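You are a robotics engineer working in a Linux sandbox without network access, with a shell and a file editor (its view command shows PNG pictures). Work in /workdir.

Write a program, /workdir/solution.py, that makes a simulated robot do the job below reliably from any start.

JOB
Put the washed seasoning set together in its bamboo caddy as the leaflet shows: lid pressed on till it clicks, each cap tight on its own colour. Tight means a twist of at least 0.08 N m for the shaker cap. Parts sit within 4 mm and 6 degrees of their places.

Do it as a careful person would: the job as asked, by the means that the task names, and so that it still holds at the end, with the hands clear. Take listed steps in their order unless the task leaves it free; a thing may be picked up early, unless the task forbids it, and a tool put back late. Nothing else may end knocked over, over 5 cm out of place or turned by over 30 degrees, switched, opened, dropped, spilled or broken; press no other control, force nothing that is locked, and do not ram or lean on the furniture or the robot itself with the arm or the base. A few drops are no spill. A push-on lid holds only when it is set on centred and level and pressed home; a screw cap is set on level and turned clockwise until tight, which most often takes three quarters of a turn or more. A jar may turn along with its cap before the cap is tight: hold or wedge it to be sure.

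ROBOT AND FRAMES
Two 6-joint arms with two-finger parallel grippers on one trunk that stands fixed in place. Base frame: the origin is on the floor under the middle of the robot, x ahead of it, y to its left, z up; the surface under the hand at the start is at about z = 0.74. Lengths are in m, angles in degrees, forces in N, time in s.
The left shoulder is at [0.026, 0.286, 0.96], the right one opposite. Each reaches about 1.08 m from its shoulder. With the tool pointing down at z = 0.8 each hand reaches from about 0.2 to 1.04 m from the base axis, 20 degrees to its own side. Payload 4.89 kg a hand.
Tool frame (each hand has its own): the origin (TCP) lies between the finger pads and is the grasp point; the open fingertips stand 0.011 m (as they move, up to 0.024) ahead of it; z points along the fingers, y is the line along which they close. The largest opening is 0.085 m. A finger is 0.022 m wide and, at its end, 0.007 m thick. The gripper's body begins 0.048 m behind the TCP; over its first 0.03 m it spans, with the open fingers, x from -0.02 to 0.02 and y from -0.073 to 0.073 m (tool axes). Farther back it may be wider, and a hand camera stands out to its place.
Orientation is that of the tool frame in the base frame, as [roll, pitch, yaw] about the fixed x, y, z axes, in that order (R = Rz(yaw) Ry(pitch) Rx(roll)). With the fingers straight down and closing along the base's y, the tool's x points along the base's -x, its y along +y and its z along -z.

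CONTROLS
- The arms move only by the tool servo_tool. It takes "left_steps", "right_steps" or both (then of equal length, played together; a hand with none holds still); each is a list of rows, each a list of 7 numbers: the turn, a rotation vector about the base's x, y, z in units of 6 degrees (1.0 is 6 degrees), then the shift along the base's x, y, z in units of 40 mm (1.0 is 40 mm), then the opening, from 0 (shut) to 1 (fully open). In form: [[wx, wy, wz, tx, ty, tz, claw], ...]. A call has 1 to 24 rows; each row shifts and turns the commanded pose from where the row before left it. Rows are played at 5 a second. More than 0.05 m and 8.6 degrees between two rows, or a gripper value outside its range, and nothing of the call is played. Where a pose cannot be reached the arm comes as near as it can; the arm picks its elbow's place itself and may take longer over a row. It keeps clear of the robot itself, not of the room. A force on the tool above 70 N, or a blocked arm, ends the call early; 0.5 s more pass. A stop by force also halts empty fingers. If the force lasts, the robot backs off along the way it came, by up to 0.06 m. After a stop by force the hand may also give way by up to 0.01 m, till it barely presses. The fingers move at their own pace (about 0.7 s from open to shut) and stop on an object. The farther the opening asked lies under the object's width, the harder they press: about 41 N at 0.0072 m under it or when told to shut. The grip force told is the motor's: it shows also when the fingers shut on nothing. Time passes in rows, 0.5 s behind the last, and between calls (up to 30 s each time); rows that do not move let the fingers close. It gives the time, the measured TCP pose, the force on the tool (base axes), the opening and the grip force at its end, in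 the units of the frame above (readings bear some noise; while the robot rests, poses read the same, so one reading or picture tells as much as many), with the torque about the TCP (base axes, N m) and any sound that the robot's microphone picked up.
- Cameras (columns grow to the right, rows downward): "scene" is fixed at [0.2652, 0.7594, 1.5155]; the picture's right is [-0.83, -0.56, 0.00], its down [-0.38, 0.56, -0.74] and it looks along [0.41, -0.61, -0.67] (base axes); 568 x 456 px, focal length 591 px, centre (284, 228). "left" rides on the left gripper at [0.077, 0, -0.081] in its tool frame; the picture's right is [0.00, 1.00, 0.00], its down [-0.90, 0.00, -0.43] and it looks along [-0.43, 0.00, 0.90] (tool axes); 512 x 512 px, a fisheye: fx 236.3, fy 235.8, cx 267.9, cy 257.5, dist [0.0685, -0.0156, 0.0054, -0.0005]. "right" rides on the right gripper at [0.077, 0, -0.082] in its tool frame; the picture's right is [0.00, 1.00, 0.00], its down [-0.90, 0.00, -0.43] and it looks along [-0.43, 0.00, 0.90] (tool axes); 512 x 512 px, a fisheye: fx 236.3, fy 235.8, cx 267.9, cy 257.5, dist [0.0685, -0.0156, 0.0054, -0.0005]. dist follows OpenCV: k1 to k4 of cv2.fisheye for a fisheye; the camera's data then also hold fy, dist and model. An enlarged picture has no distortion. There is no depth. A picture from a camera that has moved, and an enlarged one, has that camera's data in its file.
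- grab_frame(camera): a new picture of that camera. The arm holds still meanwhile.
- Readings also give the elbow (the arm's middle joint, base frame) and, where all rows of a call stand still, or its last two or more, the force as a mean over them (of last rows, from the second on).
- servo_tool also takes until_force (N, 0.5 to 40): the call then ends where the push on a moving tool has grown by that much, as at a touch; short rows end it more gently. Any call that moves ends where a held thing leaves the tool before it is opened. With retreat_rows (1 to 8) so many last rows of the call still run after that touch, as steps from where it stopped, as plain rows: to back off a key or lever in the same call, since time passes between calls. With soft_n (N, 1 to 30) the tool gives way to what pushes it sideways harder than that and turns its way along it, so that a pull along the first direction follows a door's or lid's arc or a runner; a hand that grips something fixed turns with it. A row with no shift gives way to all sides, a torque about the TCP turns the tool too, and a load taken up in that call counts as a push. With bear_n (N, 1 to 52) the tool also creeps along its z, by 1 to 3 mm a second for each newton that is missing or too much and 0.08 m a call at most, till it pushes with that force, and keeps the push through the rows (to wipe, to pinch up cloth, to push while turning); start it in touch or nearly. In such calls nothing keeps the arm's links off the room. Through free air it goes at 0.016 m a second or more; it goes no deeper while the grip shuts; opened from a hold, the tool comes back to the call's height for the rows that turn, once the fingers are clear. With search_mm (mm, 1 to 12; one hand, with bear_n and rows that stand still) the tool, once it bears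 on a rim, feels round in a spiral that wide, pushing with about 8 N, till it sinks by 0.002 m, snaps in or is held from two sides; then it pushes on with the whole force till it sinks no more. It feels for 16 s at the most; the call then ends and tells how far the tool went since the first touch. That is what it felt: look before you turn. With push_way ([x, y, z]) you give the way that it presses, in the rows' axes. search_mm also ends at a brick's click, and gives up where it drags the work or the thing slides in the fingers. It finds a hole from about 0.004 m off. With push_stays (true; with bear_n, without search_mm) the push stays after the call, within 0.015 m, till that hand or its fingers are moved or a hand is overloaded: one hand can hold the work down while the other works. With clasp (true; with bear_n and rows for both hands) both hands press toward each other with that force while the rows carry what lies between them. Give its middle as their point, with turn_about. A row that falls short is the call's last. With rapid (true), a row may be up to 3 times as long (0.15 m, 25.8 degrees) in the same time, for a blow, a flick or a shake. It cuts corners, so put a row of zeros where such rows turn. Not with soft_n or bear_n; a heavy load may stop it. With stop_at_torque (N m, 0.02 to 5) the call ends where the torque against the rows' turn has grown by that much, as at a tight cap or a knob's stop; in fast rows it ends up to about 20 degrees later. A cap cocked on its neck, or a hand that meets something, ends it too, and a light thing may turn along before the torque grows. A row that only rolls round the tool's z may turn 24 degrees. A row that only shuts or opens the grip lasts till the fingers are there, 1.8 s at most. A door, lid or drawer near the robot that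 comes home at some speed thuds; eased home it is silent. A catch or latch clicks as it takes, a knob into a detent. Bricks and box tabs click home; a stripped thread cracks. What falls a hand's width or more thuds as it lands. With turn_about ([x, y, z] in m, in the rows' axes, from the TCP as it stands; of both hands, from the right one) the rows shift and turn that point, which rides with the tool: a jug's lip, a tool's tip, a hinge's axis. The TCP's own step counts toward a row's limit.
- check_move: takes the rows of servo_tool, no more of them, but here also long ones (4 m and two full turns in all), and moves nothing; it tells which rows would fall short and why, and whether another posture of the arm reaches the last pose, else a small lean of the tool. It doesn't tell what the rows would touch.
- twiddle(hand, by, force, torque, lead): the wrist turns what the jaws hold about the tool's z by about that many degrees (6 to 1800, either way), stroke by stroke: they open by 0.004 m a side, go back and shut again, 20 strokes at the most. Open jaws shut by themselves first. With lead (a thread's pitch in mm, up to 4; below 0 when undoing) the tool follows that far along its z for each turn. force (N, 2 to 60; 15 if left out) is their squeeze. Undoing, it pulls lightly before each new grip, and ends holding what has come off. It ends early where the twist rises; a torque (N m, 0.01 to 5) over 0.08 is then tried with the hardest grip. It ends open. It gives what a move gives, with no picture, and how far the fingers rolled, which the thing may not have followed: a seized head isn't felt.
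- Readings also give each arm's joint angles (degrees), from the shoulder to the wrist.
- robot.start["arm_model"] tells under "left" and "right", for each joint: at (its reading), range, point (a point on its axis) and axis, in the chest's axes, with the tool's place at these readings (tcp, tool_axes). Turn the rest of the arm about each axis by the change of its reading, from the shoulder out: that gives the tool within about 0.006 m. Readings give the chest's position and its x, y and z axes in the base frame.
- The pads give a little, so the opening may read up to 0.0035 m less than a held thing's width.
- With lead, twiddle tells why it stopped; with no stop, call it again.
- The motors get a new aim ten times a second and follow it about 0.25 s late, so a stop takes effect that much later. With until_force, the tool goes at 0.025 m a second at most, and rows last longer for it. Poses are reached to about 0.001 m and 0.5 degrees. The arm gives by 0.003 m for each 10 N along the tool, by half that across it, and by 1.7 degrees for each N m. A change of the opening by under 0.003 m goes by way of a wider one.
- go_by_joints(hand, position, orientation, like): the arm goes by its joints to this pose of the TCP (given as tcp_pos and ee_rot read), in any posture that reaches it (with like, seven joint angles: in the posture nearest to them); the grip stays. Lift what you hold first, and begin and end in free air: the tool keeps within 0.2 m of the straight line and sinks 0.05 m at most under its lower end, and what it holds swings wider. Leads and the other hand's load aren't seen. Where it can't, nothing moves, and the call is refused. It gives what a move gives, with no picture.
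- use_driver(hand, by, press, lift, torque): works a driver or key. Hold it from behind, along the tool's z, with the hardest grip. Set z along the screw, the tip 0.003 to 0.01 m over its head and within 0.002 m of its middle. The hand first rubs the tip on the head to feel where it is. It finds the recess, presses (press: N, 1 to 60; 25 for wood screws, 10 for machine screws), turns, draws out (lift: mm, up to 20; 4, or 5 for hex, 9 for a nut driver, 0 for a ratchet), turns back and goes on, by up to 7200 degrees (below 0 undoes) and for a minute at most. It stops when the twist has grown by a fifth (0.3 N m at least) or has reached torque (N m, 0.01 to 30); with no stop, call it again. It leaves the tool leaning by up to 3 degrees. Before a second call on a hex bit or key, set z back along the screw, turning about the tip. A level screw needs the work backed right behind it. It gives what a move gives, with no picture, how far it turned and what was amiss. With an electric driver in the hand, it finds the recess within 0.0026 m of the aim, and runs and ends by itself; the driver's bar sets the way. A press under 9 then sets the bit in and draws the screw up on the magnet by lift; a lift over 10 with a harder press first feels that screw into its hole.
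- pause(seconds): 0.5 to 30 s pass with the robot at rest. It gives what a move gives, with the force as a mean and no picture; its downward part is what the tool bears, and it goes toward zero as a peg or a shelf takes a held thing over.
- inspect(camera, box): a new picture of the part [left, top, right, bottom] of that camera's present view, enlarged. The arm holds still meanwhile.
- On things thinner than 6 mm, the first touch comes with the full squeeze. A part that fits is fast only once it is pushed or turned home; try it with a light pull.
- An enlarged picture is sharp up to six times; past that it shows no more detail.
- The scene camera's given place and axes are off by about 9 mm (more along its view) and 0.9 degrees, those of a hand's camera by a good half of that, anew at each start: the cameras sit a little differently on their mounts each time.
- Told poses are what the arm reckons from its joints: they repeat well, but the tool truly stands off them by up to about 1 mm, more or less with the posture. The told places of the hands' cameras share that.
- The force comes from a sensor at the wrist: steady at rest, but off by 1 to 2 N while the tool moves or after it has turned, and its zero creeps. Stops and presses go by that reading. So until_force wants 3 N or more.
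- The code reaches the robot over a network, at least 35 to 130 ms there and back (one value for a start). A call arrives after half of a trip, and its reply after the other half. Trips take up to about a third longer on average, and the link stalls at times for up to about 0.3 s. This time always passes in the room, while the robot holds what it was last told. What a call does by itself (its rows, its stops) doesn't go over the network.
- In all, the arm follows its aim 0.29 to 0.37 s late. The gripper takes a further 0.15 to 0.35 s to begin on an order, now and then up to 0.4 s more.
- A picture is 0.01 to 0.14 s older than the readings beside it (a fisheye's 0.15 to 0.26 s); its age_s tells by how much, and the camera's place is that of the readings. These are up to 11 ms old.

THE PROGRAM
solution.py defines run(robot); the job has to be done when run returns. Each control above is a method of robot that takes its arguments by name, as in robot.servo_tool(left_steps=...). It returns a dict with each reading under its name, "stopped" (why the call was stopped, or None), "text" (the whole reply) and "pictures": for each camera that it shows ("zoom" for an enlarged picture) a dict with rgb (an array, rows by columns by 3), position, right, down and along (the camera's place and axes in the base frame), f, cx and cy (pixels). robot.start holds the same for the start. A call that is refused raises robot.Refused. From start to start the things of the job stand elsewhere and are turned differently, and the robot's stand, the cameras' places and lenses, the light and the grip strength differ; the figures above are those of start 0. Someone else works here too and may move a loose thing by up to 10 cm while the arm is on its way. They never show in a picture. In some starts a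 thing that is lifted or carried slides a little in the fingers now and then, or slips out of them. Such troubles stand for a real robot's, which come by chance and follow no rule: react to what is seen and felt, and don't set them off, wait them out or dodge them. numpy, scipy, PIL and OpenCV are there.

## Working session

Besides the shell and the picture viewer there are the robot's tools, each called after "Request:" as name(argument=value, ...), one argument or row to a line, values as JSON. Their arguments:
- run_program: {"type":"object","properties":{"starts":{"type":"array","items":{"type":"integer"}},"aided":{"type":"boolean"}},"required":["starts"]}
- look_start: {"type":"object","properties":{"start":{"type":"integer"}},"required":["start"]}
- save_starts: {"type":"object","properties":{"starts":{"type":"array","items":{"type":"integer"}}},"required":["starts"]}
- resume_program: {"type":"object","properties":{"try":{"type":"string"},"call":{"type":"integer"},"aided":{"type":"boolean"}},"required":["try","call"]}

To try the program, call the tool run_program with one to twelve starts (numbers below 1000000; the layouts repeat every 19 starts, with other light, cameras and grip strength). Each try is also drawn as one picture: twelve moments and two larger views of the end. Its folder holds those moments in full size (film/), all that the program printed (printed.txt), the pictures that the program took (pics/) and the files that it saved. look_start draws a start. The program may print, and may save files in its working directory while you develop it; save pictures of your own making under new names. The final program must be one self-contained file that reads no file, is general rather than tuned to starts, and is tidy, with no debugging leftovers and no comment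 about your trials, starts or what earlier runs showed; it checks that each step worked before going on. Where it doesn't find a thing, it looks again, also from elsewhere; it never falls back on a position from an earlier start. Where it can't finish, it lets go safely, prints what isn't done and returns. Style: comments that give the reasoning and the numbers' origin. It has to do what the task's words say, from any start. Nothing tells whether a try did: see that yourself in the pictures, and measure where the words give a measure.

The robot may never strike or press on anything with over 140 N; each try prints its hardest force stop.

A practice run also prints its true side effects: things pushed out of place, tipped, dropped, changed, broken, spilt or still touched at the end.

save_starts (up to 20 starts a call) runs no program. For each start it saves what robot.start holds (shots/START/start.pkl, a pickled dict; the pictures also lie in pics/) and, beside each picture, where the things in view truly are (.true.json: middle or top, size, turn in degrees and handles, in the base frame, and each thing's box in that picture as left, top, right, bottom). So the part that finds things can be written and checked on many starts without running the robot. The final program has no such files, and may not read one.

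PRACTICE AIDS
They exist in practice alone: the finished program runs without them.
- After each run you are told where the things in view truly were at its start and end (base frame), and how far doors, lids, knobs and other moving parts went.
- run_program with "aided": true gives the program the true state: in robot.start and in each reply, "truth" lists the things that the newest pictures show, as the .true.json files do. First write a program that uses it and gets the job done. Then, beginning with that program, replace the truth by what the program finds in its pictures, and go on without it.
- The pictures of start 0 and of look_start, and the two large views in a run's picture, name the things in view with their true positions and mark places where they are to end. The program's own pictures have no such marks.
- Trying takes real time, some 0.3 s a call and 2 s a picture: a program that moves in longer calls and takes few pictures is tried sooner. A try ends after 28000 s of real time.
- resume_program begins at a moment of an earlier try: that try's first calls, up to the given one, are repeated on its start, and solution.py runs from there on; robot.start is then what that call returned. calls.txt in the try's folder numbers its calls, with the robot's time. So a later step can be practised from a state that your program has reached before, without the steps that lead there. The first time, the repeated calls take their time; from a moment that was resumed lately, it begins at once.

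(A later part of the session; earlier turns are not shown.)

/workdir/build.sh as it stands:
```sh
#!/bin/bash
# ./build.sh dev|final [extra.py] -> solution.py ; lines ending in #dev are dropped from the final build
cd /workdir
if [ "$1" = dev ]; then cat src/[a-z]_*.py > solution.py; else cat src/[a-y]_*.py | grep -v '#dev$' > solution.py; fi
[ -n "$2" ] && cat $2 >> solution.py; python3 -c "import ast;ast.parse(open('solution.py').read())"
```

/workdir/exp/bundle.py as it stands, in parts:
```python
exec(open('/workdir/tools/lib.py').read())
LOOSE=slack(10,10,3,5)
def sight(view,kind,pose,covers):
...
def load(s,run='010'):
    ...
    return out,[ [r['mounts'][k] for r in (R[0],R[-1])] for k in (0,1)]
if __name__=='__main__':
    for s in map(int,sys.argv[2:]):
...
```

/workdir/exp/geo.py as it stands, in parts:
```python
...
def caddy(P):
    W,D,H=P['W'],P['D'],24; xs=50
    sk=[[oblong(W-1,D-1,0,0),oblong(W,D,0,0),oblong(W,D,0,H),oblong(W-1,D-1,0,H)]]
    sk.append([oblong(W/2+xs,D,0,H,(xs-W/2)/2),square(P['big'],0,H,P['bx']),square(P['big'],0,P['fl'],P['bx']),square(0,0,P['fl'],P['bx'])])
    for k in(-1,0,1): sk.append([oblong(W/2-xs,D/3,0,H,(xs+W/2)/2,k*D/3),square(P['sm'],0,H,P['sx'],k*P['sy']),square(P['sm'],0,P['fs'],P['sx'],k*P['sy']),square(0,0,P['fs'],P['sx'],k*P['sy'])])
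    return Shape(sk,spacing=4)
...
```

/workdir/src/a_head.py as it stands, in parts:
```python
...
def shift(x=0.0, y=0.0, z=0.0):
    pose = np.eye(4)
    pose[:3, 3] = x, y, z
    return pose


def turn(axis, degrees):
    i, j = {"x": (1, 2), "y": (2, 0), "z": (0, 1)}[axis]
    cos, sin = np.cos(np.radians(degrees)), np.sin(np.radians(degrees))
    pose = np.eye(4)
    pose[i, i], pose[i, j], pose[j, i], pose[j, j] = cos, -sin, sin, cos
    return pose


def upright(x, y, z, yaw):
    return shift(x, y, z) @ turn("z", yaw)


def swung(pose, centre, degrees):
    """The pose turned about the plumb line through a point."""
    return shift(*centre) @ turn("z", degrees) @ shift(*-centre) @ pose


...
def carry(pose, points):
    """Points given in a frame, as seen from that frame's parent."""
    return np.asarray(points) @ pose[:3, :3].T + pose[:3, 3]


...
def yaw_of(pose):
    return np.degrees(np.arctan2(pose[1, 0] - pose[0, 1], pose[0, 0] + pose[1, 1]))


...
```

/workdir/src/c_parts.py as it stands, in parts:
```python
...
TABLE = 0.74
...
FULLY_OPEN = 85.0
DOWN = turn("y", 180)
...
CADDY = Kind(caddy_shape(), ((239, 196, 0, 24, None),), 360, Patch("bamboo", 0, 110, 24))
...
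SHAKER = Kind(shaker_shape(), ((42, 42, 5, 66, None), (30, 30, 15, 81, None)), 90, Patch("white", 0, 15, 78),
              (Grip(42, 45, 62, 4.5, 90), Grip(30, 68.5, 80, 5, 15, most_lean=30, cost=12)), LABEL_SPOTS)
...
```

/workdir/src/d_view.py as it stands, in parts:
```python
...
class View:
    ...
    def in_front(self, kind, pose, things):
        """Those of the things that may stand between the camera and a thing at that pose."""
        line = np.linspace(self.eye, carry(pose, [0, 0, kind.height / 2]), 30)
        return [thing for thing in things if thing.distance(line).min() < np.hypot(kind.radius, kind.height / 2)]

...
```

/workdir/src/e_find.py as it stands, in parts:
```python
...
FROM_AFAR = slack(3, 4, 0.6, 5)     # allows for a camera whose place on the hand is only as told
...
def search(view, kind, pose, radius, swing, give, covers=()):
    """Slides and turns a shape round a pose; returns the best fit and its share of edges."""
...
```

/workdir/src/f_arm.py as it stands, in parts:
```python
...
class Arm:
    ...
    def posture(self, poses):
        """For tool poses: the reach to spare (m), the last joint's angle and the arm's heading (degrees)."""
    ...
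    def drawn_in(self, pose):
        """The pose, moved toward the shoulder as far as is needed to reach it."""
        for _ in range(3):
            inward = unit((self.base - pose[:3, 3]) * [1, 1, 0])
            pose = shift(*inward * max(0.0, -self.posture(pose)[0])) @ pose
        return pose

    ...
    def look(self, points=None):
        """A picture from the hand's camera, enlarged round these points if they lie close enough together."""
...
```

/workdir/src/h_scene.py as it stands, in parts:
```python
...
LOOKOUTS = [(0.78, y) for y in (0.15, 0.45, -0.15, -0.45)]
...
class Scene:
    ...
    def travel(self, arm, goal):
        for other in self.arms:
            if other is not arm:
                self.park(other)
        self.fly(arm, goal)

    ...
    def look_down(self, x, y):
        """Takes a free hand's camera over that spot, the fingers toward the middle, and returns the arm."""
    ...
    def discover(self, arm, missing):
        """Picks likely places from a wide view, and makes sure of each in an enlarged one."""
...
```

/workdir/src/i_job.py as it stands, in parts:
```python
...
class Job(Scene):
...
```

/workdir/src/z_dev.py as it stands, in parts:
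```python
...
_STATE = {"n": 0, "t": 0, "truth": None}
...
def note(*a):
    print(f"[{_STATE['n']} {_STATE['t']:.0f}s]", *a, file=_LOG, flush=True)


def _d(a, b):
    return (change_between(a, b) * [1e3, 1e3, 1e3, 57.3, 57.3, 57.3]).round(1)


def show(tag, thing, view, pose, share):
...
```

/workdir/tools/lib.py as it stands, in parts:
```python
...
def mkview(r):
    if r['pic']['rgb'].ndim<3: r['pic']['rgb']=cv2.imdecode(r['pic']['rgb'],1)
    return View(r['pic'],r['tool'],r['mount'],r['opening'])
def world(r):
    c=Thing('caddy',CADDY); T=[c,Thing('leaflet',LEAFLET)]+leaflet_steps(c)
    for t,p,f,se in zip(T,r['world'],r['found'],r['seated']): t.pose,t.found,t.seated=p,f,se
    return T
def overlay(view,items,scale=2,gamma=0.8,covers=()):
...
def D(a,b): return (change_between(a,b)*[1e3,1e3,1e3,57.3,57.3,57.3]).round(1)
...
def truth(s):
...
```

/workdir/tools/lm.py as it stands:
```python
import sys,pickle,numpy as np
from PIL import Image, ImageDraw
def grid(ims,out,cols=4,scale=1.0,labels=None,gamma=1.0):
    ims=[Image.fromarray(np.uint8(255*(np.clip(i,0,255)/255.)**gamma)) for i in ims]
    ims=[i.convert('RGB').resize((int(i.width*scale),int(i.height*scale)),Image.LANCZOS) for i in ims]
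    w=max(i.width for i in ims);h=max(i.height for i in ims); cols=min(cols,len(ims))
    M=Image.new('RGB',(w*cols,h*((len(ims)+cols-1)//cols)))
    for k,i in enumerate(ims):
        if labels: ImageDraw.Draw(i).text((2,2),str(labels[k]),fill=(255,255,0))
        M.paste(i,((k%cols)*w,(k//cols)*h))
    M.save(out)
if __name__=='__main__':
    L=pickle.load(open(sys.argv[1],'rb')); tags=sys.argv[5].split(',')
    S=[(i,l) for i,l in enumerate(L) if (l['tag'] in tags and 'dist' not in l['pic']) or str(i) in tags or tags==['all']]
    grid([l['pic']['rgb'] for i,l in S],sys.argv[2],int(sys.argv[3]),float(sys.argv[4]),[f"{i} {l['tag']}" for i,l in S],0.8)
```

```bash
cd /workdir && grep -v -e hues -e " wide " -e " seek " -e " cal " runs/010_start53/log.txt | cut -c1-130 | sed -n '5,125p'
```

```text
[52 99s] mount right [  3.4  -3.1 -10.8   0.1   0.2   0.5] 0.000943599320391295
[65 119s] PLAN tub left 0 2.7 True 1
[71 134s]   v31 meas tub 0.18  [ 10.4 -12.7   0.   -0.   -0.   -6.3]
[71 134s] TROUBLE the tub is not where it was
[77 144s] PLAN tub left 0 2.7 True 1
[81 151s]   v34 meas tub 0.87  [ 0.7  0.3  0.1 -0.   0.1  0. ]
[84 156s] grip 2.9 31.0 [-0.1  0.   0.3]
[88 164s]   v35 held tub 0.80  [0.  0.5 0.4 0.2 0.2 0. ]
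[89 164s]   v36 meas caddy 0.91  [-0.9  1.4 -0.  -0.   0.  -0.2]
[91 167s] down True [-0.1 -0.4  0.6  0.  -0.2 -0.1] [-0.2  0.2 -1.2]
[95 172s]   v37 meas tub 0.90  [-0.  -0.2  0.1 -0.2  0.3 -0.2]
[95 172s] PLAN dipper well left 0 29.5 True 0
[99 177s]   v38 meas dipper well 0.98  [ 0.4  1.3  0.4 -0.1  0.1  0.2]
[102 182s] grip 29.3 35.5 [0.  0.  0.1]
[106 188s]   v39 held dipper well 0.94  [ 0.2  0.4 -0.9  0.2 -0.2  0. ]
[107 188s]   v40 meas tub 0.93  [ 0.1 -0.3  0.1 -0.  -0.  -0. ]
[109 194s] down True [-0.4  0.1  1.  -0.3  0.1  0.4] [0.  0.  0.4]
[113 199s]   v41 meas dipper well 0.96  [-0.3 -0.4  1.  -0.2  0.   0.6]
[113 199s] PLAN corner cup left 0 2.3 True 13
[117 204s]   v42 meas corner cup 0.84  [-1.6  1.9  0.2  0.  -0.   0.4]
[120 209s] grip 2.9 31.2 [0.1 0.3 0.3]
[125 219s]   v43 held corner cup 0.77  [ 0.5  0.2 -0.3  0.1 -0.1 -0.5]
[126 219s]   v44 held corner cup 0.76  [ 0.6  0.1 -0.4  0.2 -0.2 -0.4]
[127 219s]   v45 held corner cup 0.76  [ 0.6  0.1 -0.4  0.2 -0.2 -0.4]
[128 219s]   v46 meas tub 0.93  [ 0.2 -1.2  0.2  0.  -0.  -0.1]
[130 226s] down True [ 0.  -0.2  0.2  0.3 -0.1  0.1] [-0.3  0.   0.6]
[134 230s]   v47 meas corner cup 0.86  [-0.3 -0.6  0.1  0.  -0.2  0.1]
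[134 230s] PLAN corner cup left 0 3 True 3
[138 235s]   v48 meas corner cup 0.95  [ 0.5  0.8  0.4 -0.  -0.  -0. ]
[141 240s] grip 2.9 30.7 [-0.5  0.4  0.2]
[145 248s]   v49 held corner cup 0.94  [ 0.2  1.1 -0.9  0.5 -0.2  0.2]
[146 248s]   v50 meas tub 0.94  [-1.5  1.   0.4 -0.  -0.1 -0. ]
[148 255s] down True [ 0.2  0.3  0.6  0.  -0.   0.1] [ 0.  -0.5  0.6]
[152 259s]   v51 meas corner cup 0.91  [ 0.1  0.7  0.6  0.  -0.4  0.2]
[152 259s] PLAN corner cup right -15 3 True 27
[158 270s]   v52 meas corner cup 0.91  [ 0.  -0.8  0.3  0.  -0.1  0.2]
[161 276s] grip 2.9 30.6 [0.8 0.  0.2]
[165 282s]   v53 held corner cup 0.94  [-0.4 -0.7 -1.1 -0.  -0.5 -0.3]
[166 282s]   v54 meas tub 0.87  [ 1.8 -0.6  0.  -0.1  0.  -0.1]
[168 289s] down True [ 0.2 -0.3  0.9  0.1  0.2  0.3] [0.  0.2 1. ]
[172 293s]   v55 meas corner cup 0.94  [ 0.4 -0.2 -0.1 -0.  -0.5  0.3]
[172 293s] PLAN corner cup right 0 3 False 1
[176 299s]   v56 meas corner cup 0.95  [-0.7  0.2  0.3  0.  -0.1  0.1]
[179 304s] grip 2.9 31.0 [0.4 0.2 0.4]
[184 311s]   v57 held corner cup 0.96  [-0.1 -0.1 -1.   0.1 -0.3 -0.4]
[186 314s] down True [ 0.3 -0.4  0.9 -0.1 -0.3  0.3] [ 0.3 -0.4  0.6]
[190 318s]   v58 meas corner cup 0.94  [ 0.5 -0.6  0.5  0.2 -0.2  0.3]
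[190 318s] PLAN corner cup left -5 3 True 9
[197 331s]   v59 meas corner cup 0.92  [-1.5 -0.7  0.3  0.   0.  -0.1]
[200 336s] grip 2.9 29.8 [0.1 0.1 0.2]
[205 346s]   v60 held corner cup 0.92  [ 0.6  1.5 -1.1  0.2 -0.4 -0. ]
[206 346s]   v61 meas tub 0.92  [-1.4  0.6  0.4 -0.1  0.   0. ]
[208 352s] down True [ 1.  -0.7  0.8 -0.2  0.  -0.1] [-0.5 -0.3  1.6]
[212 357s]   v62 meas corner cup 0.95  [ 1.7 -1.1  0.1 -0.1 -0.7 -0.1]
[212 357s] PLAN dipper right -40 3.2 False 52
[218 369s]   v63 meas dipper 0.97  [-0.2 -1.1  0.  -0.  -0.  -0.3]
[221 374s] grip 3.5999999999999996 31.2 [-0.5 -0.4 -0.7]
[226 381s]   v64 held dipper 0.86  [ 0.1 -0.6 -0.7  0.1  0.1 -0.2]
[228 384s] down True [ 0.2 -0.3  0.9  0.  -0.3 -0.3] [0.4 0.2 0.3]
[232 389s]   v65 meas dipper 0.94  [ 0.9 -0.5  0.5  0.  -0.3 -0.3]
[232 389s] PLAN dipper left 0 3.2 True 12
[238 400s]   v66 meas dipper 0.94  [ 0.1  2.7  0.1 -0.  -0.   0.5]
[241 405s] grip 3.2 31.0 [ 0.3  0.4 -0.2]
[245 411s]   v67 held dipper 0.93  [-0.1  1.4 -0.4 -0.3 -0.2 -0. ]
[246 411s]   v68 meas dipper well 0.77  [ 0.1  0.2  0.1 -0.  -0.1 -0.2]
[248 416s] down True [0.3 0.3 0.  0.2 0.1 0.3] [0.4 0.1 0.7]
[252 421s]   v69 meas dipper 0.90  [ 0.2  0.2  0.7 -0.2 -0.2  0.3]
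[252 421s] PLAN seal frame left 0 10 True 3
[256 427s]   v70 meas seal frame 0.81  [ 1.2  0.8  0.3 -0.  -0.   0. ]
[259 431s] grip 9.6 35.0 [0.3 0.2 0.1]
[263 438s]   v71 held seal frame 0.86  [ 0.2  0.9 -0.6  0.2 -0.2  0. ]
[264 438s]   v72 meas tub 0.88  [ 1.   0.5  0.5 -0.   0.  -0. ]
[266 441s] down True [-0.2 -0.5  0.2 -0.3 -0.2 -0.5] [0.1 0.  0.4]
[270 446s]   v73 meas seal frame 0.84  [-0.7 -0.5  0.6 -0.4 -0.  -0.5]
[270 446s] PLAN lid left 0 28 True 0
[274 452s]   v74 meas lid 0.99  [ 0.5  1.   0.4 -0.1  0.   0. ]
[277 456s] grip 27.599999999999998 36.3 [-0.2 -0.8  2.9]
[281 464s]   v75 held lid 0.85  [ 0.   0.8 -0.8  0.1  0.2 -0. ]
[282 464s]   v76 meas seal frame 0.97  [ 0.  -0.1  0.4 -0.  -0.  -0. ]
[284 467s] down True [-0.1  0.   1.7  0.   0.1  0.1] [ 0.6 -0.2  0.3]
[285 470s]    ! servo_tool ['heard: snap']
[285 470s] press 26 [0.8902 0.1328 0.8541] [-4.   1.5 25.9]
[290 476s]   v77 meas lid 0.89  [ 0.4 -0.   0.6 -0.1  0.1 -0.1]
[290 476s] PLAN green shaker right 0 42 True 1
[296 487s]   v78 meas green shaker 0.96  [-0.9  1.3  0.1  0.   0.1  0. ]
[299 493s] grip 42.0 35.8 [ 0.   0.3 -0.2]
[303 501s]   v79 held green shaker 0.97  [-0.3 -0.7 -0.6  0.3  0.3 -0.2]
[304 501s]   v80 meas caddy 0.71  [ 0.7 -1.5  0.  -0.  -0.1  0.2]
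[306 505s] down True [-0.3 -0.1  0.5  0.1  0.2 -0. ] [0.1 0.1 0.5]
[310 510s]   v81 meas green shaker 0.98  [-0.4  0.3 -0.1 -0.2  0.1  0.2]
[310 510s] PLAN yellow shaker right 10 42 True 14
[314 516s]   v82 meas yellow shaker 0.94  [-1.8 -0.1 -0.1 -0.  -0.  -0.1]
[317 522s] grip 42.0 36.1 [-0.1 -0.3  0.3]
[321 530s]   v83 held yellow shaker 0.96  [-1.8  0.2 -0.2  0.1  0.2 -0.1]
[322 530s]   v84 meas caddy 0.72  [-0.3 -0.7 -0.   0.  -0.  -0. ]
[324 534s] down True [-0.1 -0.8 14.2  0.3  0.1  0.1] [-0.8  0.5 -0.8]
[324 534s] TROUBLE the yellow shaker stopped 14 mm above its place
[326 537s] PLAN yellow shaker right 10 42 True 13
[329 541s]   v85 held yellow shaker 0.97  [-0.   0.   0.2  0.   0.1 -0.1]
[330 541s]   v86 meas caddy 0.74  [ 0.2  0.2  0.   0.  -0.   0.1]
[332 544s] down True [ 0.5 -0.2 14.7 -0.2 -0.1  0.1] [-0.8 -0.3 -0.9]
[332 544s] TROUBLE the yellow shaker stopped 15 mm above its place
[334 547s] PLAN yellow shaker right 10 42 True 13
[337 551s]   v87 held yellow shaker 0.95  [-0.   0.1  0.  -0.   0.  -0.1]
[338 551s]   v88 meas caddy 0.75  [ 0.7 -0.  -0.1  0.  -0.   0.1]
[340 554s] down True [-0.6  0.3 12.6  0.1 -0.2  0.1] [-0.4  0.1 -1.1]
[340 554s] TROUBLE the yellow shaker stopped 13 mm above its place
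[342 558s] PLAN yellow shaker right 10 42 True 13
[345 561s]   v89 held yellow shaker 0.96  [ 0. -0.  0.  0.  0. -0.]
[346 561s]   v90 meas caddy 0.75  [-0.  -0.2 -0.1  0.  -0.   0.1]
[348 564s] down True [-0.3  0.1 13.9  0.1  0.2  0. ] [ 0.1  0.6 -1. ]
[348 564s] TROUBLE the yellow shaker stopped 14 mm above its place
[350 568s] PLAN yellow shaker right 10 42 True 13
[353 571s]   v91 held yellow shaker 0.96  [ 0.  0. -0. -0. -0. -0.]
[354 571s]   v92 meas caddy 0.66  [ 0.2 -0.  -0.   0.  -0.  -0. ]
[356 574s] down True [ 1.   0.  15.7 -0.2 -0.2  0.1] [ 0.4  0.1 -0.3]
[356 574s] TROUBLE the yellow shaker stopped 16 mm above its place
[358 578s] PLAN yellow shaker right 10 42 True 13
[361 581s]   v93 held yellow shaker 0.96  [-0.  0.  0.  0.  0. -0.]
[362 581s]   v94 meas caddy 0.72  [ 0.   0.3 -0.1  0.  -0.   0.1]
[364 584s] down True [-0.9  0.  13.2  0.1  0.1 -0.5] [-0.5 -0.3 -1.9]
```

```bash
cd /workdir && cat > tools/sv.py <<'EOF'
# usage: sv.py run start out cols scale idx...
exec(open('/workdir/tools/lib.py').read())
run,s,out,cols,sc=sys.argv[1:6]
R=pickle.load(open(glob.glob(f'/workdir/runs/{run}_*{s}*/views.pkl')[0],'rb'))
ims=[]
for a in sys.argv[6:]:
    i=int(a.rstrip('rw')); r=R[i]; v=mkview(r); T=world(r); th=T[r['index']]
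    items=[] if a.endswith('r') or r['tag']=='wide' else [(th.kind.shape,r['pose'],(255,0,255))]
    if a.endswith('w'): items+=[(t.kind.shape,t.pose,(0,255,255)) for t in T if t.found and t is not th]
    cov=[] if r['tag'] in('held','wide') else [t for t in T if t.found and t is not th]
    im=overlay(v,items,2,covers=cov)
    cv2.putText(im,f"{i} {r['tag']} {r['name']} {r['share']:.2f}",(8,30),0,1,(255,255,0),2)
    ims.append(im)
grid(ims,f'/workdir/v/{out}.png',int(cols),float(sc))
EOF
export OMP_NUM_THREADS=1 OPENBLAS_NUM_THREADS=1; python3 tools/sv.py 010 53 a1 3 0.6 82 83 84 79 80 81
```

```text
(no output)
```

View /workdir/v/a1.png

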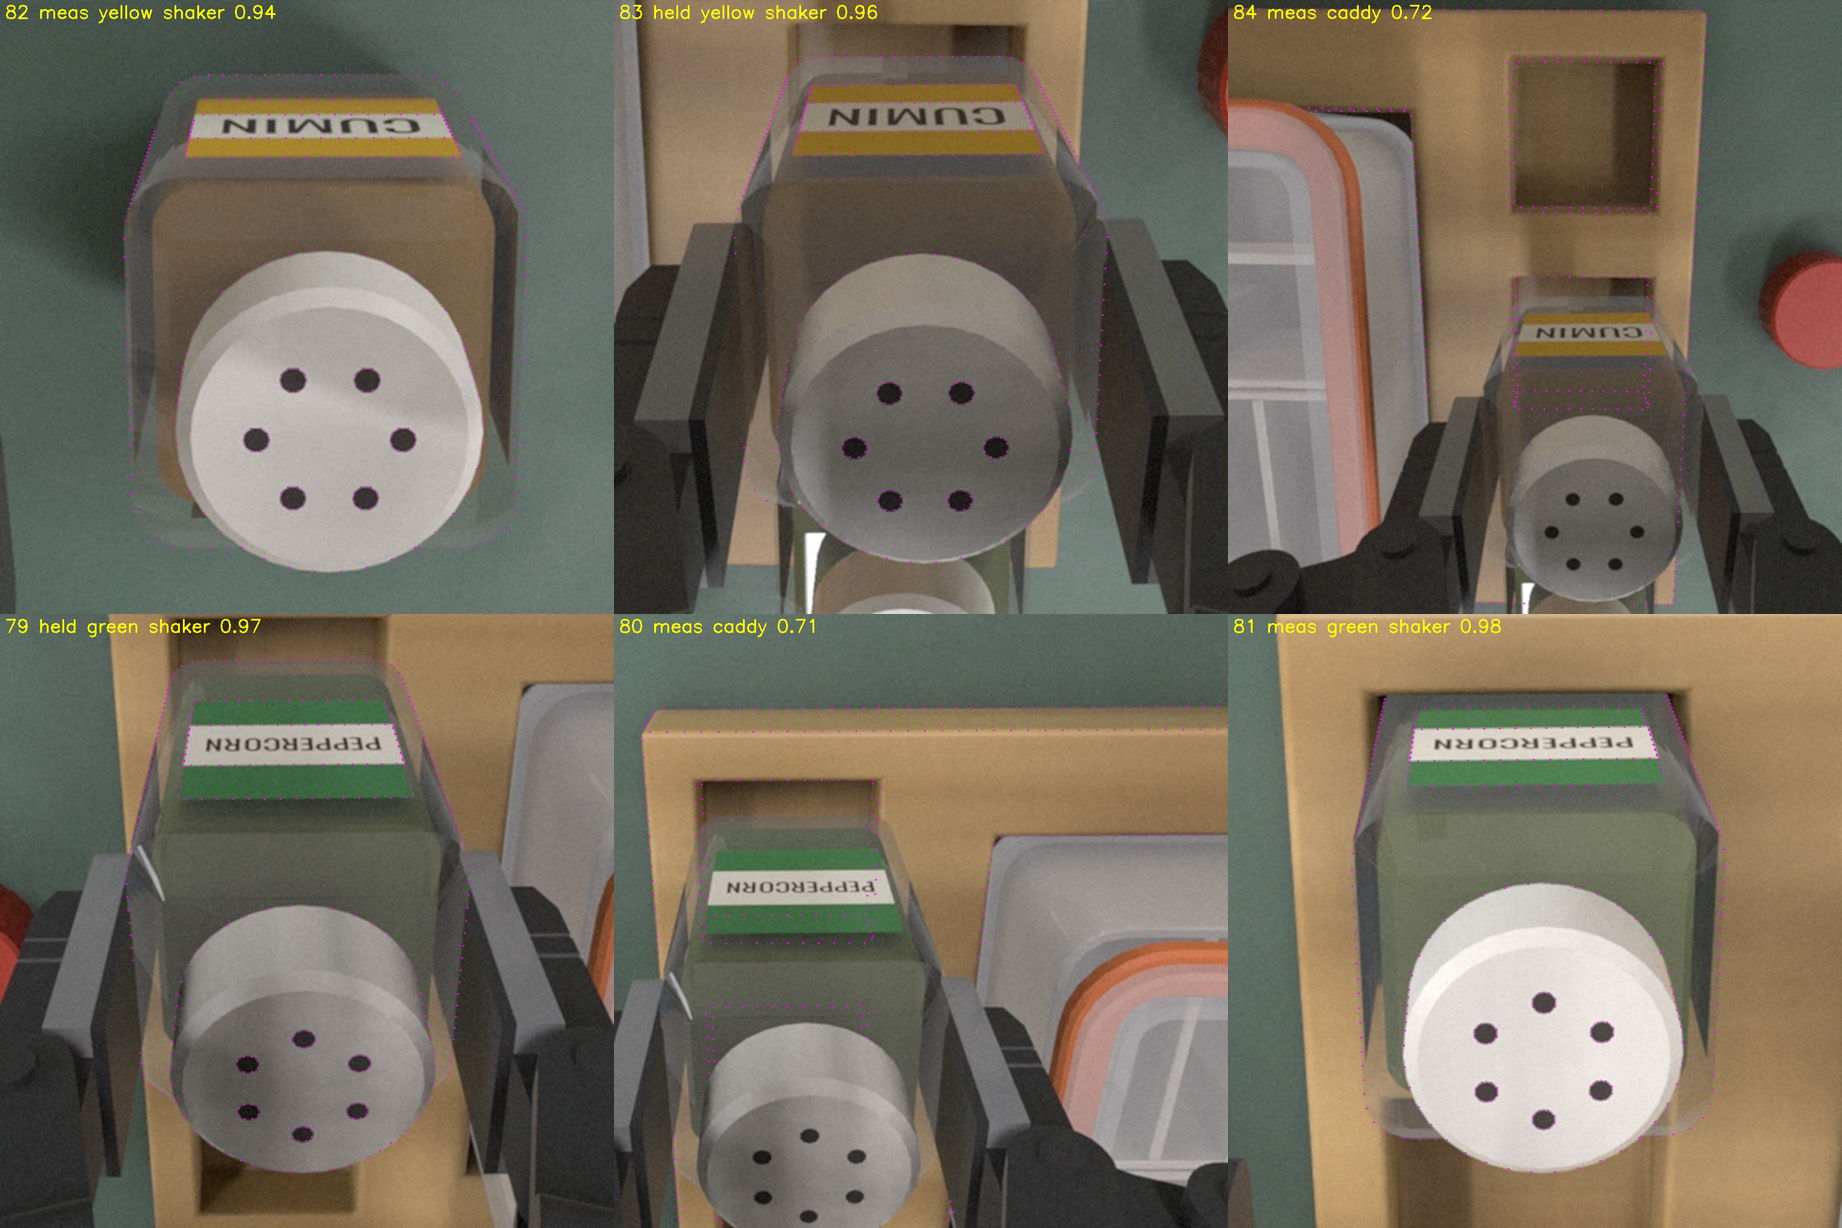

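```bash
cd /workdir && grep -e "down" -e "meas caddy" runs/010_start53/log.txt | cut -c1-130 | tail -22; echo; grep -v -e hues -e " wide " -e " seek " -e " cal " -e grip runs/010_start38/log.txt | cut -c1-150 | sed -n '5,200p' | grep -n -e TROUBLE -e down -e shaker -e caddy -e cap -e '!' | head -90
```

```text
[324 534s] down True [-0.1 -0.8 14.2  0.3  0.1  0.1] [-0.8  0.5 -0.8]
[330 541s]   v86 meas caddy 0.74  [ 0.2  0.2  0.   0.  -0.   0.1]
[332 544s] down True [ 0.5 -0.2 14.7 -0.2 -0.1  0.1] [-0.8 -0.3 -0.9]
[338 551s]   v88 meas caddy 0.75  [ 0.7 -0.  -0.1  0.  -0.   0.1]
[340 554s] down True [-0.6  0.3 12.6  0.1 -0.2  0.1] [-0.4  0.1 -1.1]
[346 561s]   v90 meas caddy 0.75  [-0.  -0.2 -0.1  0.  -0.   0.1]
[348 564s] down True [-0.3  0.1 13.9  0.1  0.2  0. ] [ 0.1  0.6 -1. ]
[354 571s]   v92 meas caddy 0.66  [ 0.2 -0.  -0.   0.  -0.  -0. ]
[356 574s] down True [ 1.   0.  15.7 -0.2 -0.2  0.1] [ 0.4  0.1 -0.3]
[362 581s]   v94 meas caddy 0.72  [ 0.   0.3 -0.1  0.  -0.   0.1]
[364 584s] down True [-0.9  0.  13.2  0.1  0.1 -0.5] [-0.5 -0.3 -1.9]
[370 591s]   v96 meas caddy 0.72  [ 0.2 -0.1 -0.1  0.  -0.   0.1]
[372 595s] down True [ 0.3  0.  13.2  0.1  0.1 -0. ] [-0.7 -0.3 -1.3]
[378 601s]   v98 meas caddy 0.69  [ 0.2  0.1 -0.1  0.  -0.   0. ]
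[380 605s] down True [-0.7  0.2 13.1  0.2  0.2 -0.1] [-0.5  1.  -0.7]
[386 612s]   v100 meas caddy 0.71  [ 0.  -0.3 -0.   0.  -0.   0.1]
[388 615s] down True [ 0.6 -0.5 15.8 -0.4 -0.3 -0.2] [ 0.  -0.2  0.4]
[394 622s]   v102 meas caddy 0.74  [-0.2  0.4 -0.1  0.  -0.   0. ]
[396 625s] down True [-0.3 -0.2 14.1  0.2 -0.1 -0.1] [ 0.3  0.3 -1.4]
[402 632s]   v104 meas caddy 0.73  [ 0.1 -0.4  0.   0.  -0.   0. ]
[404 635s] down True [-0.1  0.2 12.1 -0.2  0.3  0.3] [-0.7  1.1 -2.1]
[413 651s] down True [-0.8  0.3 -0.1 -0.1  0.1  0.1] [-0.2  0.   0. ]

5:[83 145s]   v37 meas caddy 0.83  [-0.7  2.3 -0.1  0.   0.   0. ]
6:[85 149s] down True [ 0.1  0.1  0.5  0.1 -0.1  0. ] [0.3 0.2 1.1]
12:[103 177s] down True [ 0.8  0.1  0.8  0.2  0.1 -0. ] [-0.2  0.6  0.5]
18:[121 203s] down True [ 0.3 -0.1  0.7 -0.1 -0.1  0.1] [0.2 0.2 1.2]
25:[142 237s] down True [ 0.3 -0.7  0.5  0.3 -0.1  0.2] [0.2 0.3 0.8]
29:[152 254s] TROUBLE the corner cup is not where it was
36:[174 287s] down True [ 0.2  0.5 49.8 -0.   0.  -0.1] [-1.5 -1.   0.2]
37:[174 287s] TROUBLE the corner cup stopped 50 mm above its place
43:[184 296s] down True [-0.  -0.4 46.1 -0.2 -0.1 -0.2] [-0.2 -0.7  0.4]
44:[184 296s] TROUBLE the corner cup stopped 46 mm above its place
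50:[194 306s] down True [ 0.3 -0.5 45.2 -0.1  0.3  0.4] [ 0.4 -0.2  0. ]
51:[194 306s] TROUBLE the corner cup stopped 45 mm above its place
57:[204 317s] down True [ 0.8 -0.7  0.4 -0.  -0.1 -0.3] [0.1 0.  1.5]
63:[224 352s] down True [-0.1  0.3  1.2 -0.1  0.  -0.3] [0.4 0.4 1.2]
69:[245 388s] down True [ 0.5 -0.8  0.3  0.1  0.  -0.1] [ 0.1 -0.6  0.2]
75:[263 412s] down True [ 0.2  0.   0.1 -0.3 -0.   0.4] [0.2 0.2 1.3]
81:[281 438s] down True [ 0.2 -0.2  1.8  0.2  0.  -0.1] [ 0.3 -0.9 -0.1]
82:[282 440s]    ! servo_tool ['heard: snap']
85:[287 446s] PLAN green shaker right 0 42 True 1
86:[293 457s]   v89 meas green shaker 0.83  [ 1.8 -0.4 -0.1  0.   0.1 -0.4]
87:[300 470s]   v90 held green shaker 0.80  [-0.2 -1.   0.2 -0.2  0.3  0.1]
88:[301 470s]   v91 meas caddy 0.62  [ 1.8 -2.3  0.   0.  -0.1 -0.1]
89:[303 474s] down True [ 1.1 -0.7 -0.2  0.3  0.1  0.2] [-0.5 -0.7  1.4]
90:[307 479s]   v92 meas green shaker 0.81  [ 0.5 -0.3 -0.1  0.3  0.3 -0.1]
91:[307 479s] PLAN yellow shaker right 0 42 True 0
92:[311 484s]   v93 meas yellow shaker 0.83  [ 1.9 -1.  -0.1  0.1  0.   0.3]
93:[318 498s]   v94 held yellow shaker 0.82  [-0.1 -0.8  0.1 -0.2  0.4  0.1]
94:[319 498s]   v95 meas caddy 0.53  [-1.1  0.1  0.2 -0.   0.   0.2]
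95:[319 498s] TROUBLE the caddy is not where it was
96:[327 512s] PLAN yellow shaker right 0 42 True 0
97:[332 527s]   v98 held yellow shaker 0.83  [ 0.  -0.   0.  -0.1  0.1  0.1]
98:[333 527s]   v99 meas caddy 0.56  [ 2.2 -2.2  0.2 -0.  -0.   0. ]
99:[335 531s] down True [-0.2 -0.   5.3 -0.2  0.  -0.4] [ 0.5 -0.2  0.5]
100:[335 531s] TROUBLE the yellow shaker stopped 5 mm above its place
101:[337 534s] PLAN yellow shaker right 0 42 True 0
102:[340 538s]   v100 held yellow shaker 0.66  [ 0.6  0.1  2.7 -0.2 -0.7  0. ]
103:[341 538s]   v101 held yellow shaker 0.79  [-0.1 -0.   5.   0.1 -0.3  0. ]
104:[342 538s]   v102 held yellow shaker 0.80  [-0.1 -0.1  5.   0.1 -0.3  0. ]
105:[343 538s]   v103 meas caddy 0.60  [-0.8  0.3  0.1  0.   0.   0. ]
106:[345 542s] down True [ 0.2 -0.3  0.3  0.   0.2  0.1] [ 0.6 -0.5  0.6]
107:[349 546s]   v104 meas yellow shaker 0.80  [-0.2  0.1 -0.   0.4  0.2  0.4]
108:[349 546s] PLAN red shaker right 0 42 True 0
109:[353 551s]   v105 meas red shaker 0.97  [ 2.2 -0.1 -0.2  0.1  0.  -0. ]
110:[360 565s]   v106 held red shaker 0.97  [ 0.2  0.1  0.3 -0.2  0.4 -0. ]
111:[361 565s]   v107 meas caddy 0.51  [ 0.7  0.1  0.1 -0.  -0.  -0. ]
112:[361 565s] TROUBLE the caddy is not where it was
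113:[369 580s] PLAN red shaker right 0 42 True 0
114:[374 593s]   v110 held red shaker 0.50  [-0.2  0.1 -0.7 -0.1  0.   0. ]
115:[375 593s]   v111 held red shaker 0.96  [ 0.2  0.1  5.4 -0.1  0.2  0. ]
116:[376 593s]   v112 meas caddy 0.48  [ 2.3 -2.   0.1 -0.  -0.  -0. ]
117:[376 593s] TROUBLE the caddy is not where it was
118:[384 608s] PLAN red shaker right 0 42 True 0
119:[389 621s]   v115 held red shaker 0.52  [-0.2  0.  -0.6 -0.   0.  -0. ]
120:[390 621s]   v116 held red shaker 0.95  [ 0.1  0.1  5.8 -0.1  0.  -0. ]
121:[391 621s]   v117 meas caddy 0.50  [ 2.1 -2.2  0.2 -0.  -0.  -0. ]
122:[391 621s] TROUBLE the caddy is not where it was
123:[399 635s] PLAN red shaker right 0 42 True 0
124:[404 648s]   v120 held red shaker 0.96  [-0.   0.   0.1 -0.   0.  -0. ]
125:[405 648s]   v121 meas caddy 0.48  [ 2.1 -1.8  0.1 -0.   0.   0. ]
126:[405 648s] TROUBLE the caddy is not where it was
127:[413 662s] PLAN red shaker right 0 42 True 0
128:[418 674s]   v124 held red shaker 0.96  [-0.  0.  0. -0.  0. -0.]
129:[419 674s]   v125 meas caddy 0.54  [ 2.1 -1.5  0.2 -0.  -0.  -0.2]
130:[419 674s] TROUBLE the caddy is not where it was
131:[427 688s] PLAN red shaker right 0 42 True 0
132:[432 701s]   v128 held red shaker 0.96  [ 0. -0.  0.  0.  0. -0.]
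133:[433 701s]   v129 meas caddy 0.49  [ 2.3 -1.9  0.1  0.   0.  -0. ]
134:[433 701s] TROUBLE the caddy is not where it was
135:[441 715s] PLAN red shaker right 0 42 True 0
136:[446 728s]   v132 held red shaker 0.95  [-0.  0.  0. -0.  0. -0.]
137:[447 728s]   v133 meas caddy 0.48  [ 1.7 -1.5 -0.  -0.   0.   0.1]
138:[447 728s] TROUBLE the caddy is not where it was
139:[455 742s] PLAN red shaker right 0 42 True 0
140:[460 754s]   v136 held red shaker 0.96  [ 0.4 -0.   3.3  0.  -0.1  0. ]
141:[461 754s]   v137 meas caddy 0.56  [ 1.8 -1.5  0.3 -0.  -0.  -0. ]
142:[463 758s] down True [ 0.1  0.5  0.7  0.3 -0.   0. ] [-0.1 -0.2  0.4]
143:[467 763s]   v138 meas red shaker 0.97  [ 0.   0.5 -0.2  0.2  0.3  0. ]
144:[467 763s] PLAN green cap right 0 37 True 7
145:[471 772s]   v139 meas green cap 1.00  [1.8 0.3 0.3 0.  0.  0.6]
146:[478 783s]   v140 held green cap 0.92  [-0.9 -0.2  0.1 -0.1 -0.  -0. ]
147:[479 783s]   v141 meas green shaker 0.97  [ 3.2 -3.5 -0.  -0.   0.1 -0. ]
148:[481 786s] down True [ 0.5  0.4  4.4  0.   0.  -0.3] [0.3 0.2 1.3]
153:[496 834s]    ! servo_tool ['stopped in row 4 (right hand): the torque grew by the amount asked; the commanded pose is now the measured one']
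155:[497 836s]    ! servo_tool ['stopped in row 7 (right hand): the torque grew by the amount asked; the commanded pose is now the measured one']
158:[502 841s]   v142 meas green cap 1.00  [-1.1 -0.5  0.6  0.1 -0.1  0.1]
159:[502 841s] PLAN yellow cap left 0 37 True 7
160:[509 862s]   v143 meas yellow cap 1.00  [ 1.   0.3  0.4  0.  -0.   0.5]
161:[516 873s]   v144 held yellow cap 0.92  [-0.6  2.  -0.3 -0.  -0.2  0. ]
162:[517 873s]   v145 meas yellow shaker 0.96  [ 0.7 -0.   0.   0.   0.1 -0.3]
163:[519 876s] down True [ 0.9 -0.3  4.7  0.2  0.1  0.3] [-1.3  0.3  0.4]
```

```bash
cd /workdir && export OMP_NUM_THREADS=1 OPENBLAS_NUM_THREADS=1; cat > /tmp/t1.py <<'EOF'
__name__='x'
exec(open('/workdir/exp/bundle.py').read())
R=pickle.load(open('/workdir/runs/010_start53/views.pkl','rb'))
np.set_printoptions(precision=4)
print([t for t in truth(53) if 'cumin' in t['name'] or 'caddy' in t['name']])
for i in (78,79,80,81,82,83,84,86,88):
    r=R[i]; v=mkview(r); T=world(r); th=T[r['index']]
    cov=[] if r['tag']=='held' else v.in_front(th.kind,r['pose'],[t for t in T if t.found and t is not th])
    p,H,s=sight(v,th.kind,r['pose'],cov)
    print(i,r['tag'],th.name,r['pose'][:3,3],round(yaw_of(r['pose']),1),D(r['pose'],p),round(s,2),(np.sqrt(np.diag(np.linalg.inv(H)))*[1e3,1e3,1e3,57,57,57]).round(2),'tool x',v.tool[:3,0].round(2))
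EOF
python3 /tmp/t1.py; sed -n '313,325p' runs/010_start53/calls.txt; python3 tools/sv.py 010 53 a1 2 0.9 84 84r
```

```text
313 516.1 s grab_frame
314 516.3 s inspect
315 517.3 s servo_tool
316 520.0 s servo_tool
317 522.1 s servo_tool
318 523.8 s servo_tool
319 529.3 s servo_tool
320 530.5 s pause
321 530.6 s inspect
322 530.8 s inspect
323 532.2 s servo_tool
324 533.9 s servo_tool
325 536.2 s servo_toolTraceback (most recent call last):
  File "/tmp/t1.py", line 2, in <module>
    exec(open('/workdir/exp/bundle.py').read())
    ~~~~^^^^^^^^^^^^^^^^^^^^^^^^^^^^^^^^^^^^^^^
  File "<string>", line 1, in <module>
  File "<string>", line 3, in <module>
  File "/workdir/src/c_parts.py", line 219, in <module>
    @dataclass(eq=False)
     ~~~~~~~~~^^^^^^^^^^
    return _process_class(cls, init, repr, eq, order, unsafe_hash,
                          frozen, match_args, kw_only, slots,
                          weakref_slot)
    and _is_type(type, cls, dataclasses, dataclasses.KW_ONLY,
        ~~~~~~~~^^^^^^^^^^^^^^^^^^^^^^^^^^^^^^^^^^^^^^^^^^^^^
                 _is_kw_only))):
                 ^^^^^^^^^^^^
    ns = sys.modules.get(cls.__module__).__dict__
         ^^^^^^^^^^^^^^^^^^^^^^^^^^^^^^^^^^^^^^^^
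AttributeError: 'NoneType' object has no attribute '__dict__'. Did you mean: '__dir__'?
```

View /workdir/v/a1.png

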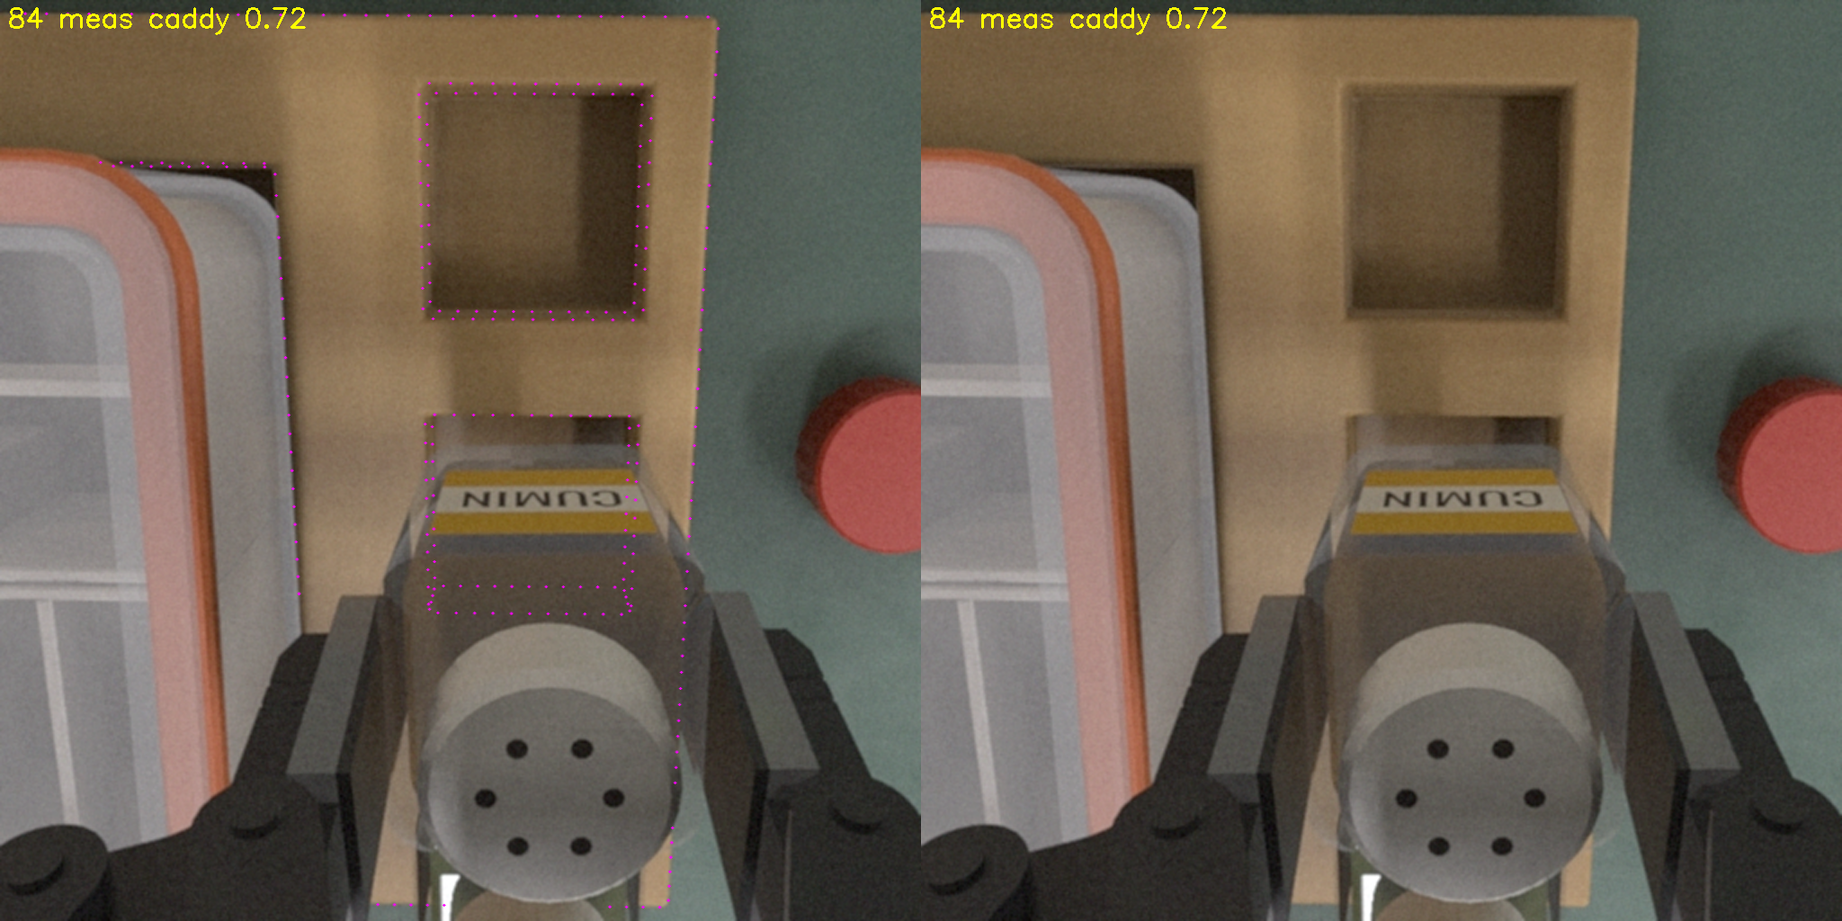

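```bash
cd /workdir && export OMP_NUM_THREADS=1 OPENBLAS_NUM_THREADS=1; sed -i "s/^if __name__=='__main__':/if sys.argv[0].endswith('bundle.py'):/" exp/bundle.py; sed -i "s/^if __name__=='__main__':/if sys.argv[0].endswith('bundle2.py'):/" exp/bundle2.py; sed -i "1d" /tmp/t1.py; python3 /tmp/t1.py
```

```text
[{'name': 'cumin shaker', 'centre': [0.919, -0.223, 0.78], 'size': [0.042, 0.042, 0.081], 'yaw': 21.0, 'tilt': 0, 'foot_top_z': [0.74, 0.821], 'box': [287, 329, 317, 372]}, {'name': 'bamboo caddy', 'centre': [0.89, 0.097, 0.752], 'size': [0.239, 0.196, 0.024], 'yaw': -90.0, 'tilt': 0, 'foot_top_z': [0.74, 0.764], 'box': [389, 281, 489, 361]}]
78 meas green shaker [ 0.6759 -0.2949  0.7401] -47.7 [-0.2  0.  -0.   0.   0.2 -0.1] 0.96 [0.37 0.33 0.75 0.35 0.35 0.68] tool x [-0.68  0.74  0.  ]
79 held green shaker [0.8256 0.0122 0.7861] 0.3 [-0.  -0.   0.  -0.   0.   0.1] 0.97 [0.34 0.39 0.47 0.34 0.41 0.72] tool x [-1.   -0.01  0.01]
80 meas caddy [0.8908 0.0968 0.74  ] -89.7 [ 0.2  0.2  1.8  0.2 -1.   0.1] 0.7 [0.38 0.4  1.59 0.85 0.56 0.22] tool x [-1.   -0.01  0.01]
81 meas green shaker [0.8268 0.0114 0.7479] 0.5 [-0.   0.  -0.1  0.   0.   0. ] 0.98 [0.41 0.39 0.82 0.34 0.47 0.7 ] tool x [-1.   -0.01  0.  ]
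82 meas yellow shaker [ 0.9192 -0.2238  0.7399] 20.8 [ 0.  -0.  -0.5 -0.2 -0.1  0.1] 0.96 [0.42 0.3  0.8  0.33 0.37 0.66] tool x [ 0.35 -0.92  0.17]
83 held yellow shaker [0.8915 0.0097 0.7852] 90.8 [-0.  -0.1 -0.3 -0.  -0.1  0.2] 0.96 [0.3  0.37 0.56 0.32 0.36 0.71] tool x [0.98 0.02 0.17]
84 meas caddy [0.8905 0.0961 0.74  ] -89.8 [-0.   0.1  0.9  0.7 -0.2  0. ] 0.72 [0.27 0.32 1.69 1.17 0.59 0.18] tool x [0.98 0.02 0.17]
86 meas caddy [0.8907 0.0963 0.74  ] -89.7 [-0.1  0.1  1.   0.8 -0.2  0.1] 0.75 [0.27 0.32 1.68 1.15 0.55 0.17] tool x [0.99 0.01 0.17]
88 meas caddy [0.8914 0.0962 0.7399] -89.6 [-0.   0.1  0.4  0.4 -0.2  0. ] 0.74 [0.26 0.31 1.6  1.11 0.58 0.16] tool x [0.98 0.01 0.17]
```

```bash
cd /workdir && export OMP_NUM_THREADS=1 OPENBLAS_NUM_THREADS=1; cat > /tmp/t1.py <<'EOF'
exec(open('/workdir/exp/bundle.py').read())
R=pickle.load(open('/workdir/runs/010_start53/views.pkl','rb'))
np.set_printoptions(precision=4)
for i in (79,80,82,83,84,85,86,87,88,89,91):
    r=R[i]; T=world(r); th=T[r['index']]
    print(i,r['tag'],th.name,r['prior'][:3,3],r['pose'][:3,3],round(yaw_of(r['pose']),1),r['pose'][:2,2]*57,'tool',r['tool'][:3,3],'seat',carry(T[0].pose,[0.08545,0,0]))
EOF
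python3 /tmp/t1.py
```

```text
79 held green shaker [0.8253 0.0129 0.7855] [0.8256 0.0122 0.7861] 0.3 [0.5131 0.2159] tool [0.8256 0.0125 0.8523] seat [0.8902 0.0129 0.74  ]
80 meas caddy [0.8901 0.0983 0.74  ] [0.8908 0.0968 0.74  ] -89.7 [-0.0898  0.006 ] tool [0.8256 0.0125 0.8523] seat [0.8902 0.0129 0.74  ]
82 meas yellow shaker [ 0.921  -0.2237  0.74  ] [ 0.9192 -0.2238  0.7399] 20.8 [-0.0228  0.0365] tool [ 0.9206 -0.2231  0.8601] seat [0.8912 0.0113 0.74  ]
83 held yellow shaker [0.8933 0.0099 0.7853] [0.8915 0.0097 0.7852] 90.8 [-0.2234 -0.1104] tool [0.8914 0.0094 0.8538] seat [0.8912 0.0113 0.74  ]
84 meas caddy [0.8908 0.0968 0.74  ] [0.8905 0.0961 0.74  ] -89.8 [-0.0212 -0.0212] tool [0.8914 0.0095 0.8539] seat [0.8912 0.0113 0.74  ]
85 held yellow shaker [0.8929 0.0096 0.7859] [0.8929 0.0096 0.7857] 90.4 [-0.1912  0.248 ] tool [0.8929 0.0098 0.8545] seat [0.8908 0.0106 0.74  ]
86 meas caddy [0.8905 0.0961 0.74  ] [0.8907 0.0963 0.74  ] -89.7 [-0.0158 -0.0115] tool [0.8929 0.0098 0.8545] seat [0.8908 0.0106 0.74  ]
87 held yellow shaker [0.8935 0.0104 0.7859] [0.8935 0.0104 0.7859] 90.5 [-0.328 -0.082] tool [0.8933 0.0102 0.8548] seat [0.8912 0.0108 0.74  ]
88 meas caddy [0.8907 0.0963 0.74  ] [0.8914 0.0962 0.7399] -89.6 [-0.0164 -0.0417] tool [0.8932 0.0102 0.8549] seat [0.8912 0.0108 0.74  ]
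89 held yellow shaker [0.894  0.01   0.7858] [0.894  0.01   0.7858] 90.5 [ 0.075  -0.0567] tool [0.8944 0.0098 0.8547] seat [0.892  0.0108 0.74  ]
91 held yellow shaker [0.8946 0.0089 0.7864] [0.8946 0.0089 0.7864] 90.5 [-0.2569  0.2737] tool [0.8945 0.0092 0.8553] seat [0.8921 0.0106 0.74  ]
```

```bash
cd /workdir && cat > exp/x_cal.py <<'EOF'


def _run(robot):
    job = Job(robot); _STATE["job"] = job
    job.discover(job.look_down(*LOOKOUTS[0]), [job.caddy])
    pose = job.caddy.pose
    for arm in job.arms:
        arm.claw = FULLY_OPEN
        for x, y, z in ((0, 0, 0.11), (0, 0, 0.25), (0, 0, 0.42), (-0.15, 0.15, 0.25)):
            spot = arm.drawn_in(shift(*job.caddy.pose[:2, 3], TABLE) @ shift(x, y * arm.sign, z) @ DOWN)
            spot = shift(-0.005) @ spot
            heading = arm.posture(spot)[2]
            rolls = (-135, -45, 45, 135)
            if arm.posture(arm.aim)[1] > 0: rolls = rolls[::-1]
            for roll in rolls:
                goal = swung(spot, spot[:3, 3], roll + heading)
                job.travel(arm, goal)
                for view in (arm.look(carry(pose, CADDY.hull)),):
                    pose, share = search(view, CADDY, pose, 0.03, 4, FROM_AFAR)
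                    show("cal", job.caddy, view, pose, share)
                note("   roll", round(float(arm.posture(goal)[1])), "goal->pose", _d(goal, arm.pose), "pose->view", _d(arm.pose, view.tool))
        if arm.side == "right":
            for yaw, lean in ((180, 10), (180, 0), (0, -10)):
                goal = upright(0.891, 0.011, 0.87, yaw) @ turn("y", lean) @ DOWN
                job.travel(arm, goal)
                view = arm.look(carry(arm.pose, SHAKER.hull))
                note("   lean", goal[:3, 0], "goal->pose", _d(goal, arm.pose), "pose->view", _d(arm.pose, view.tool))
EOF
./build.sh dev exp/x_cal.py
```

```text
(no output)
```

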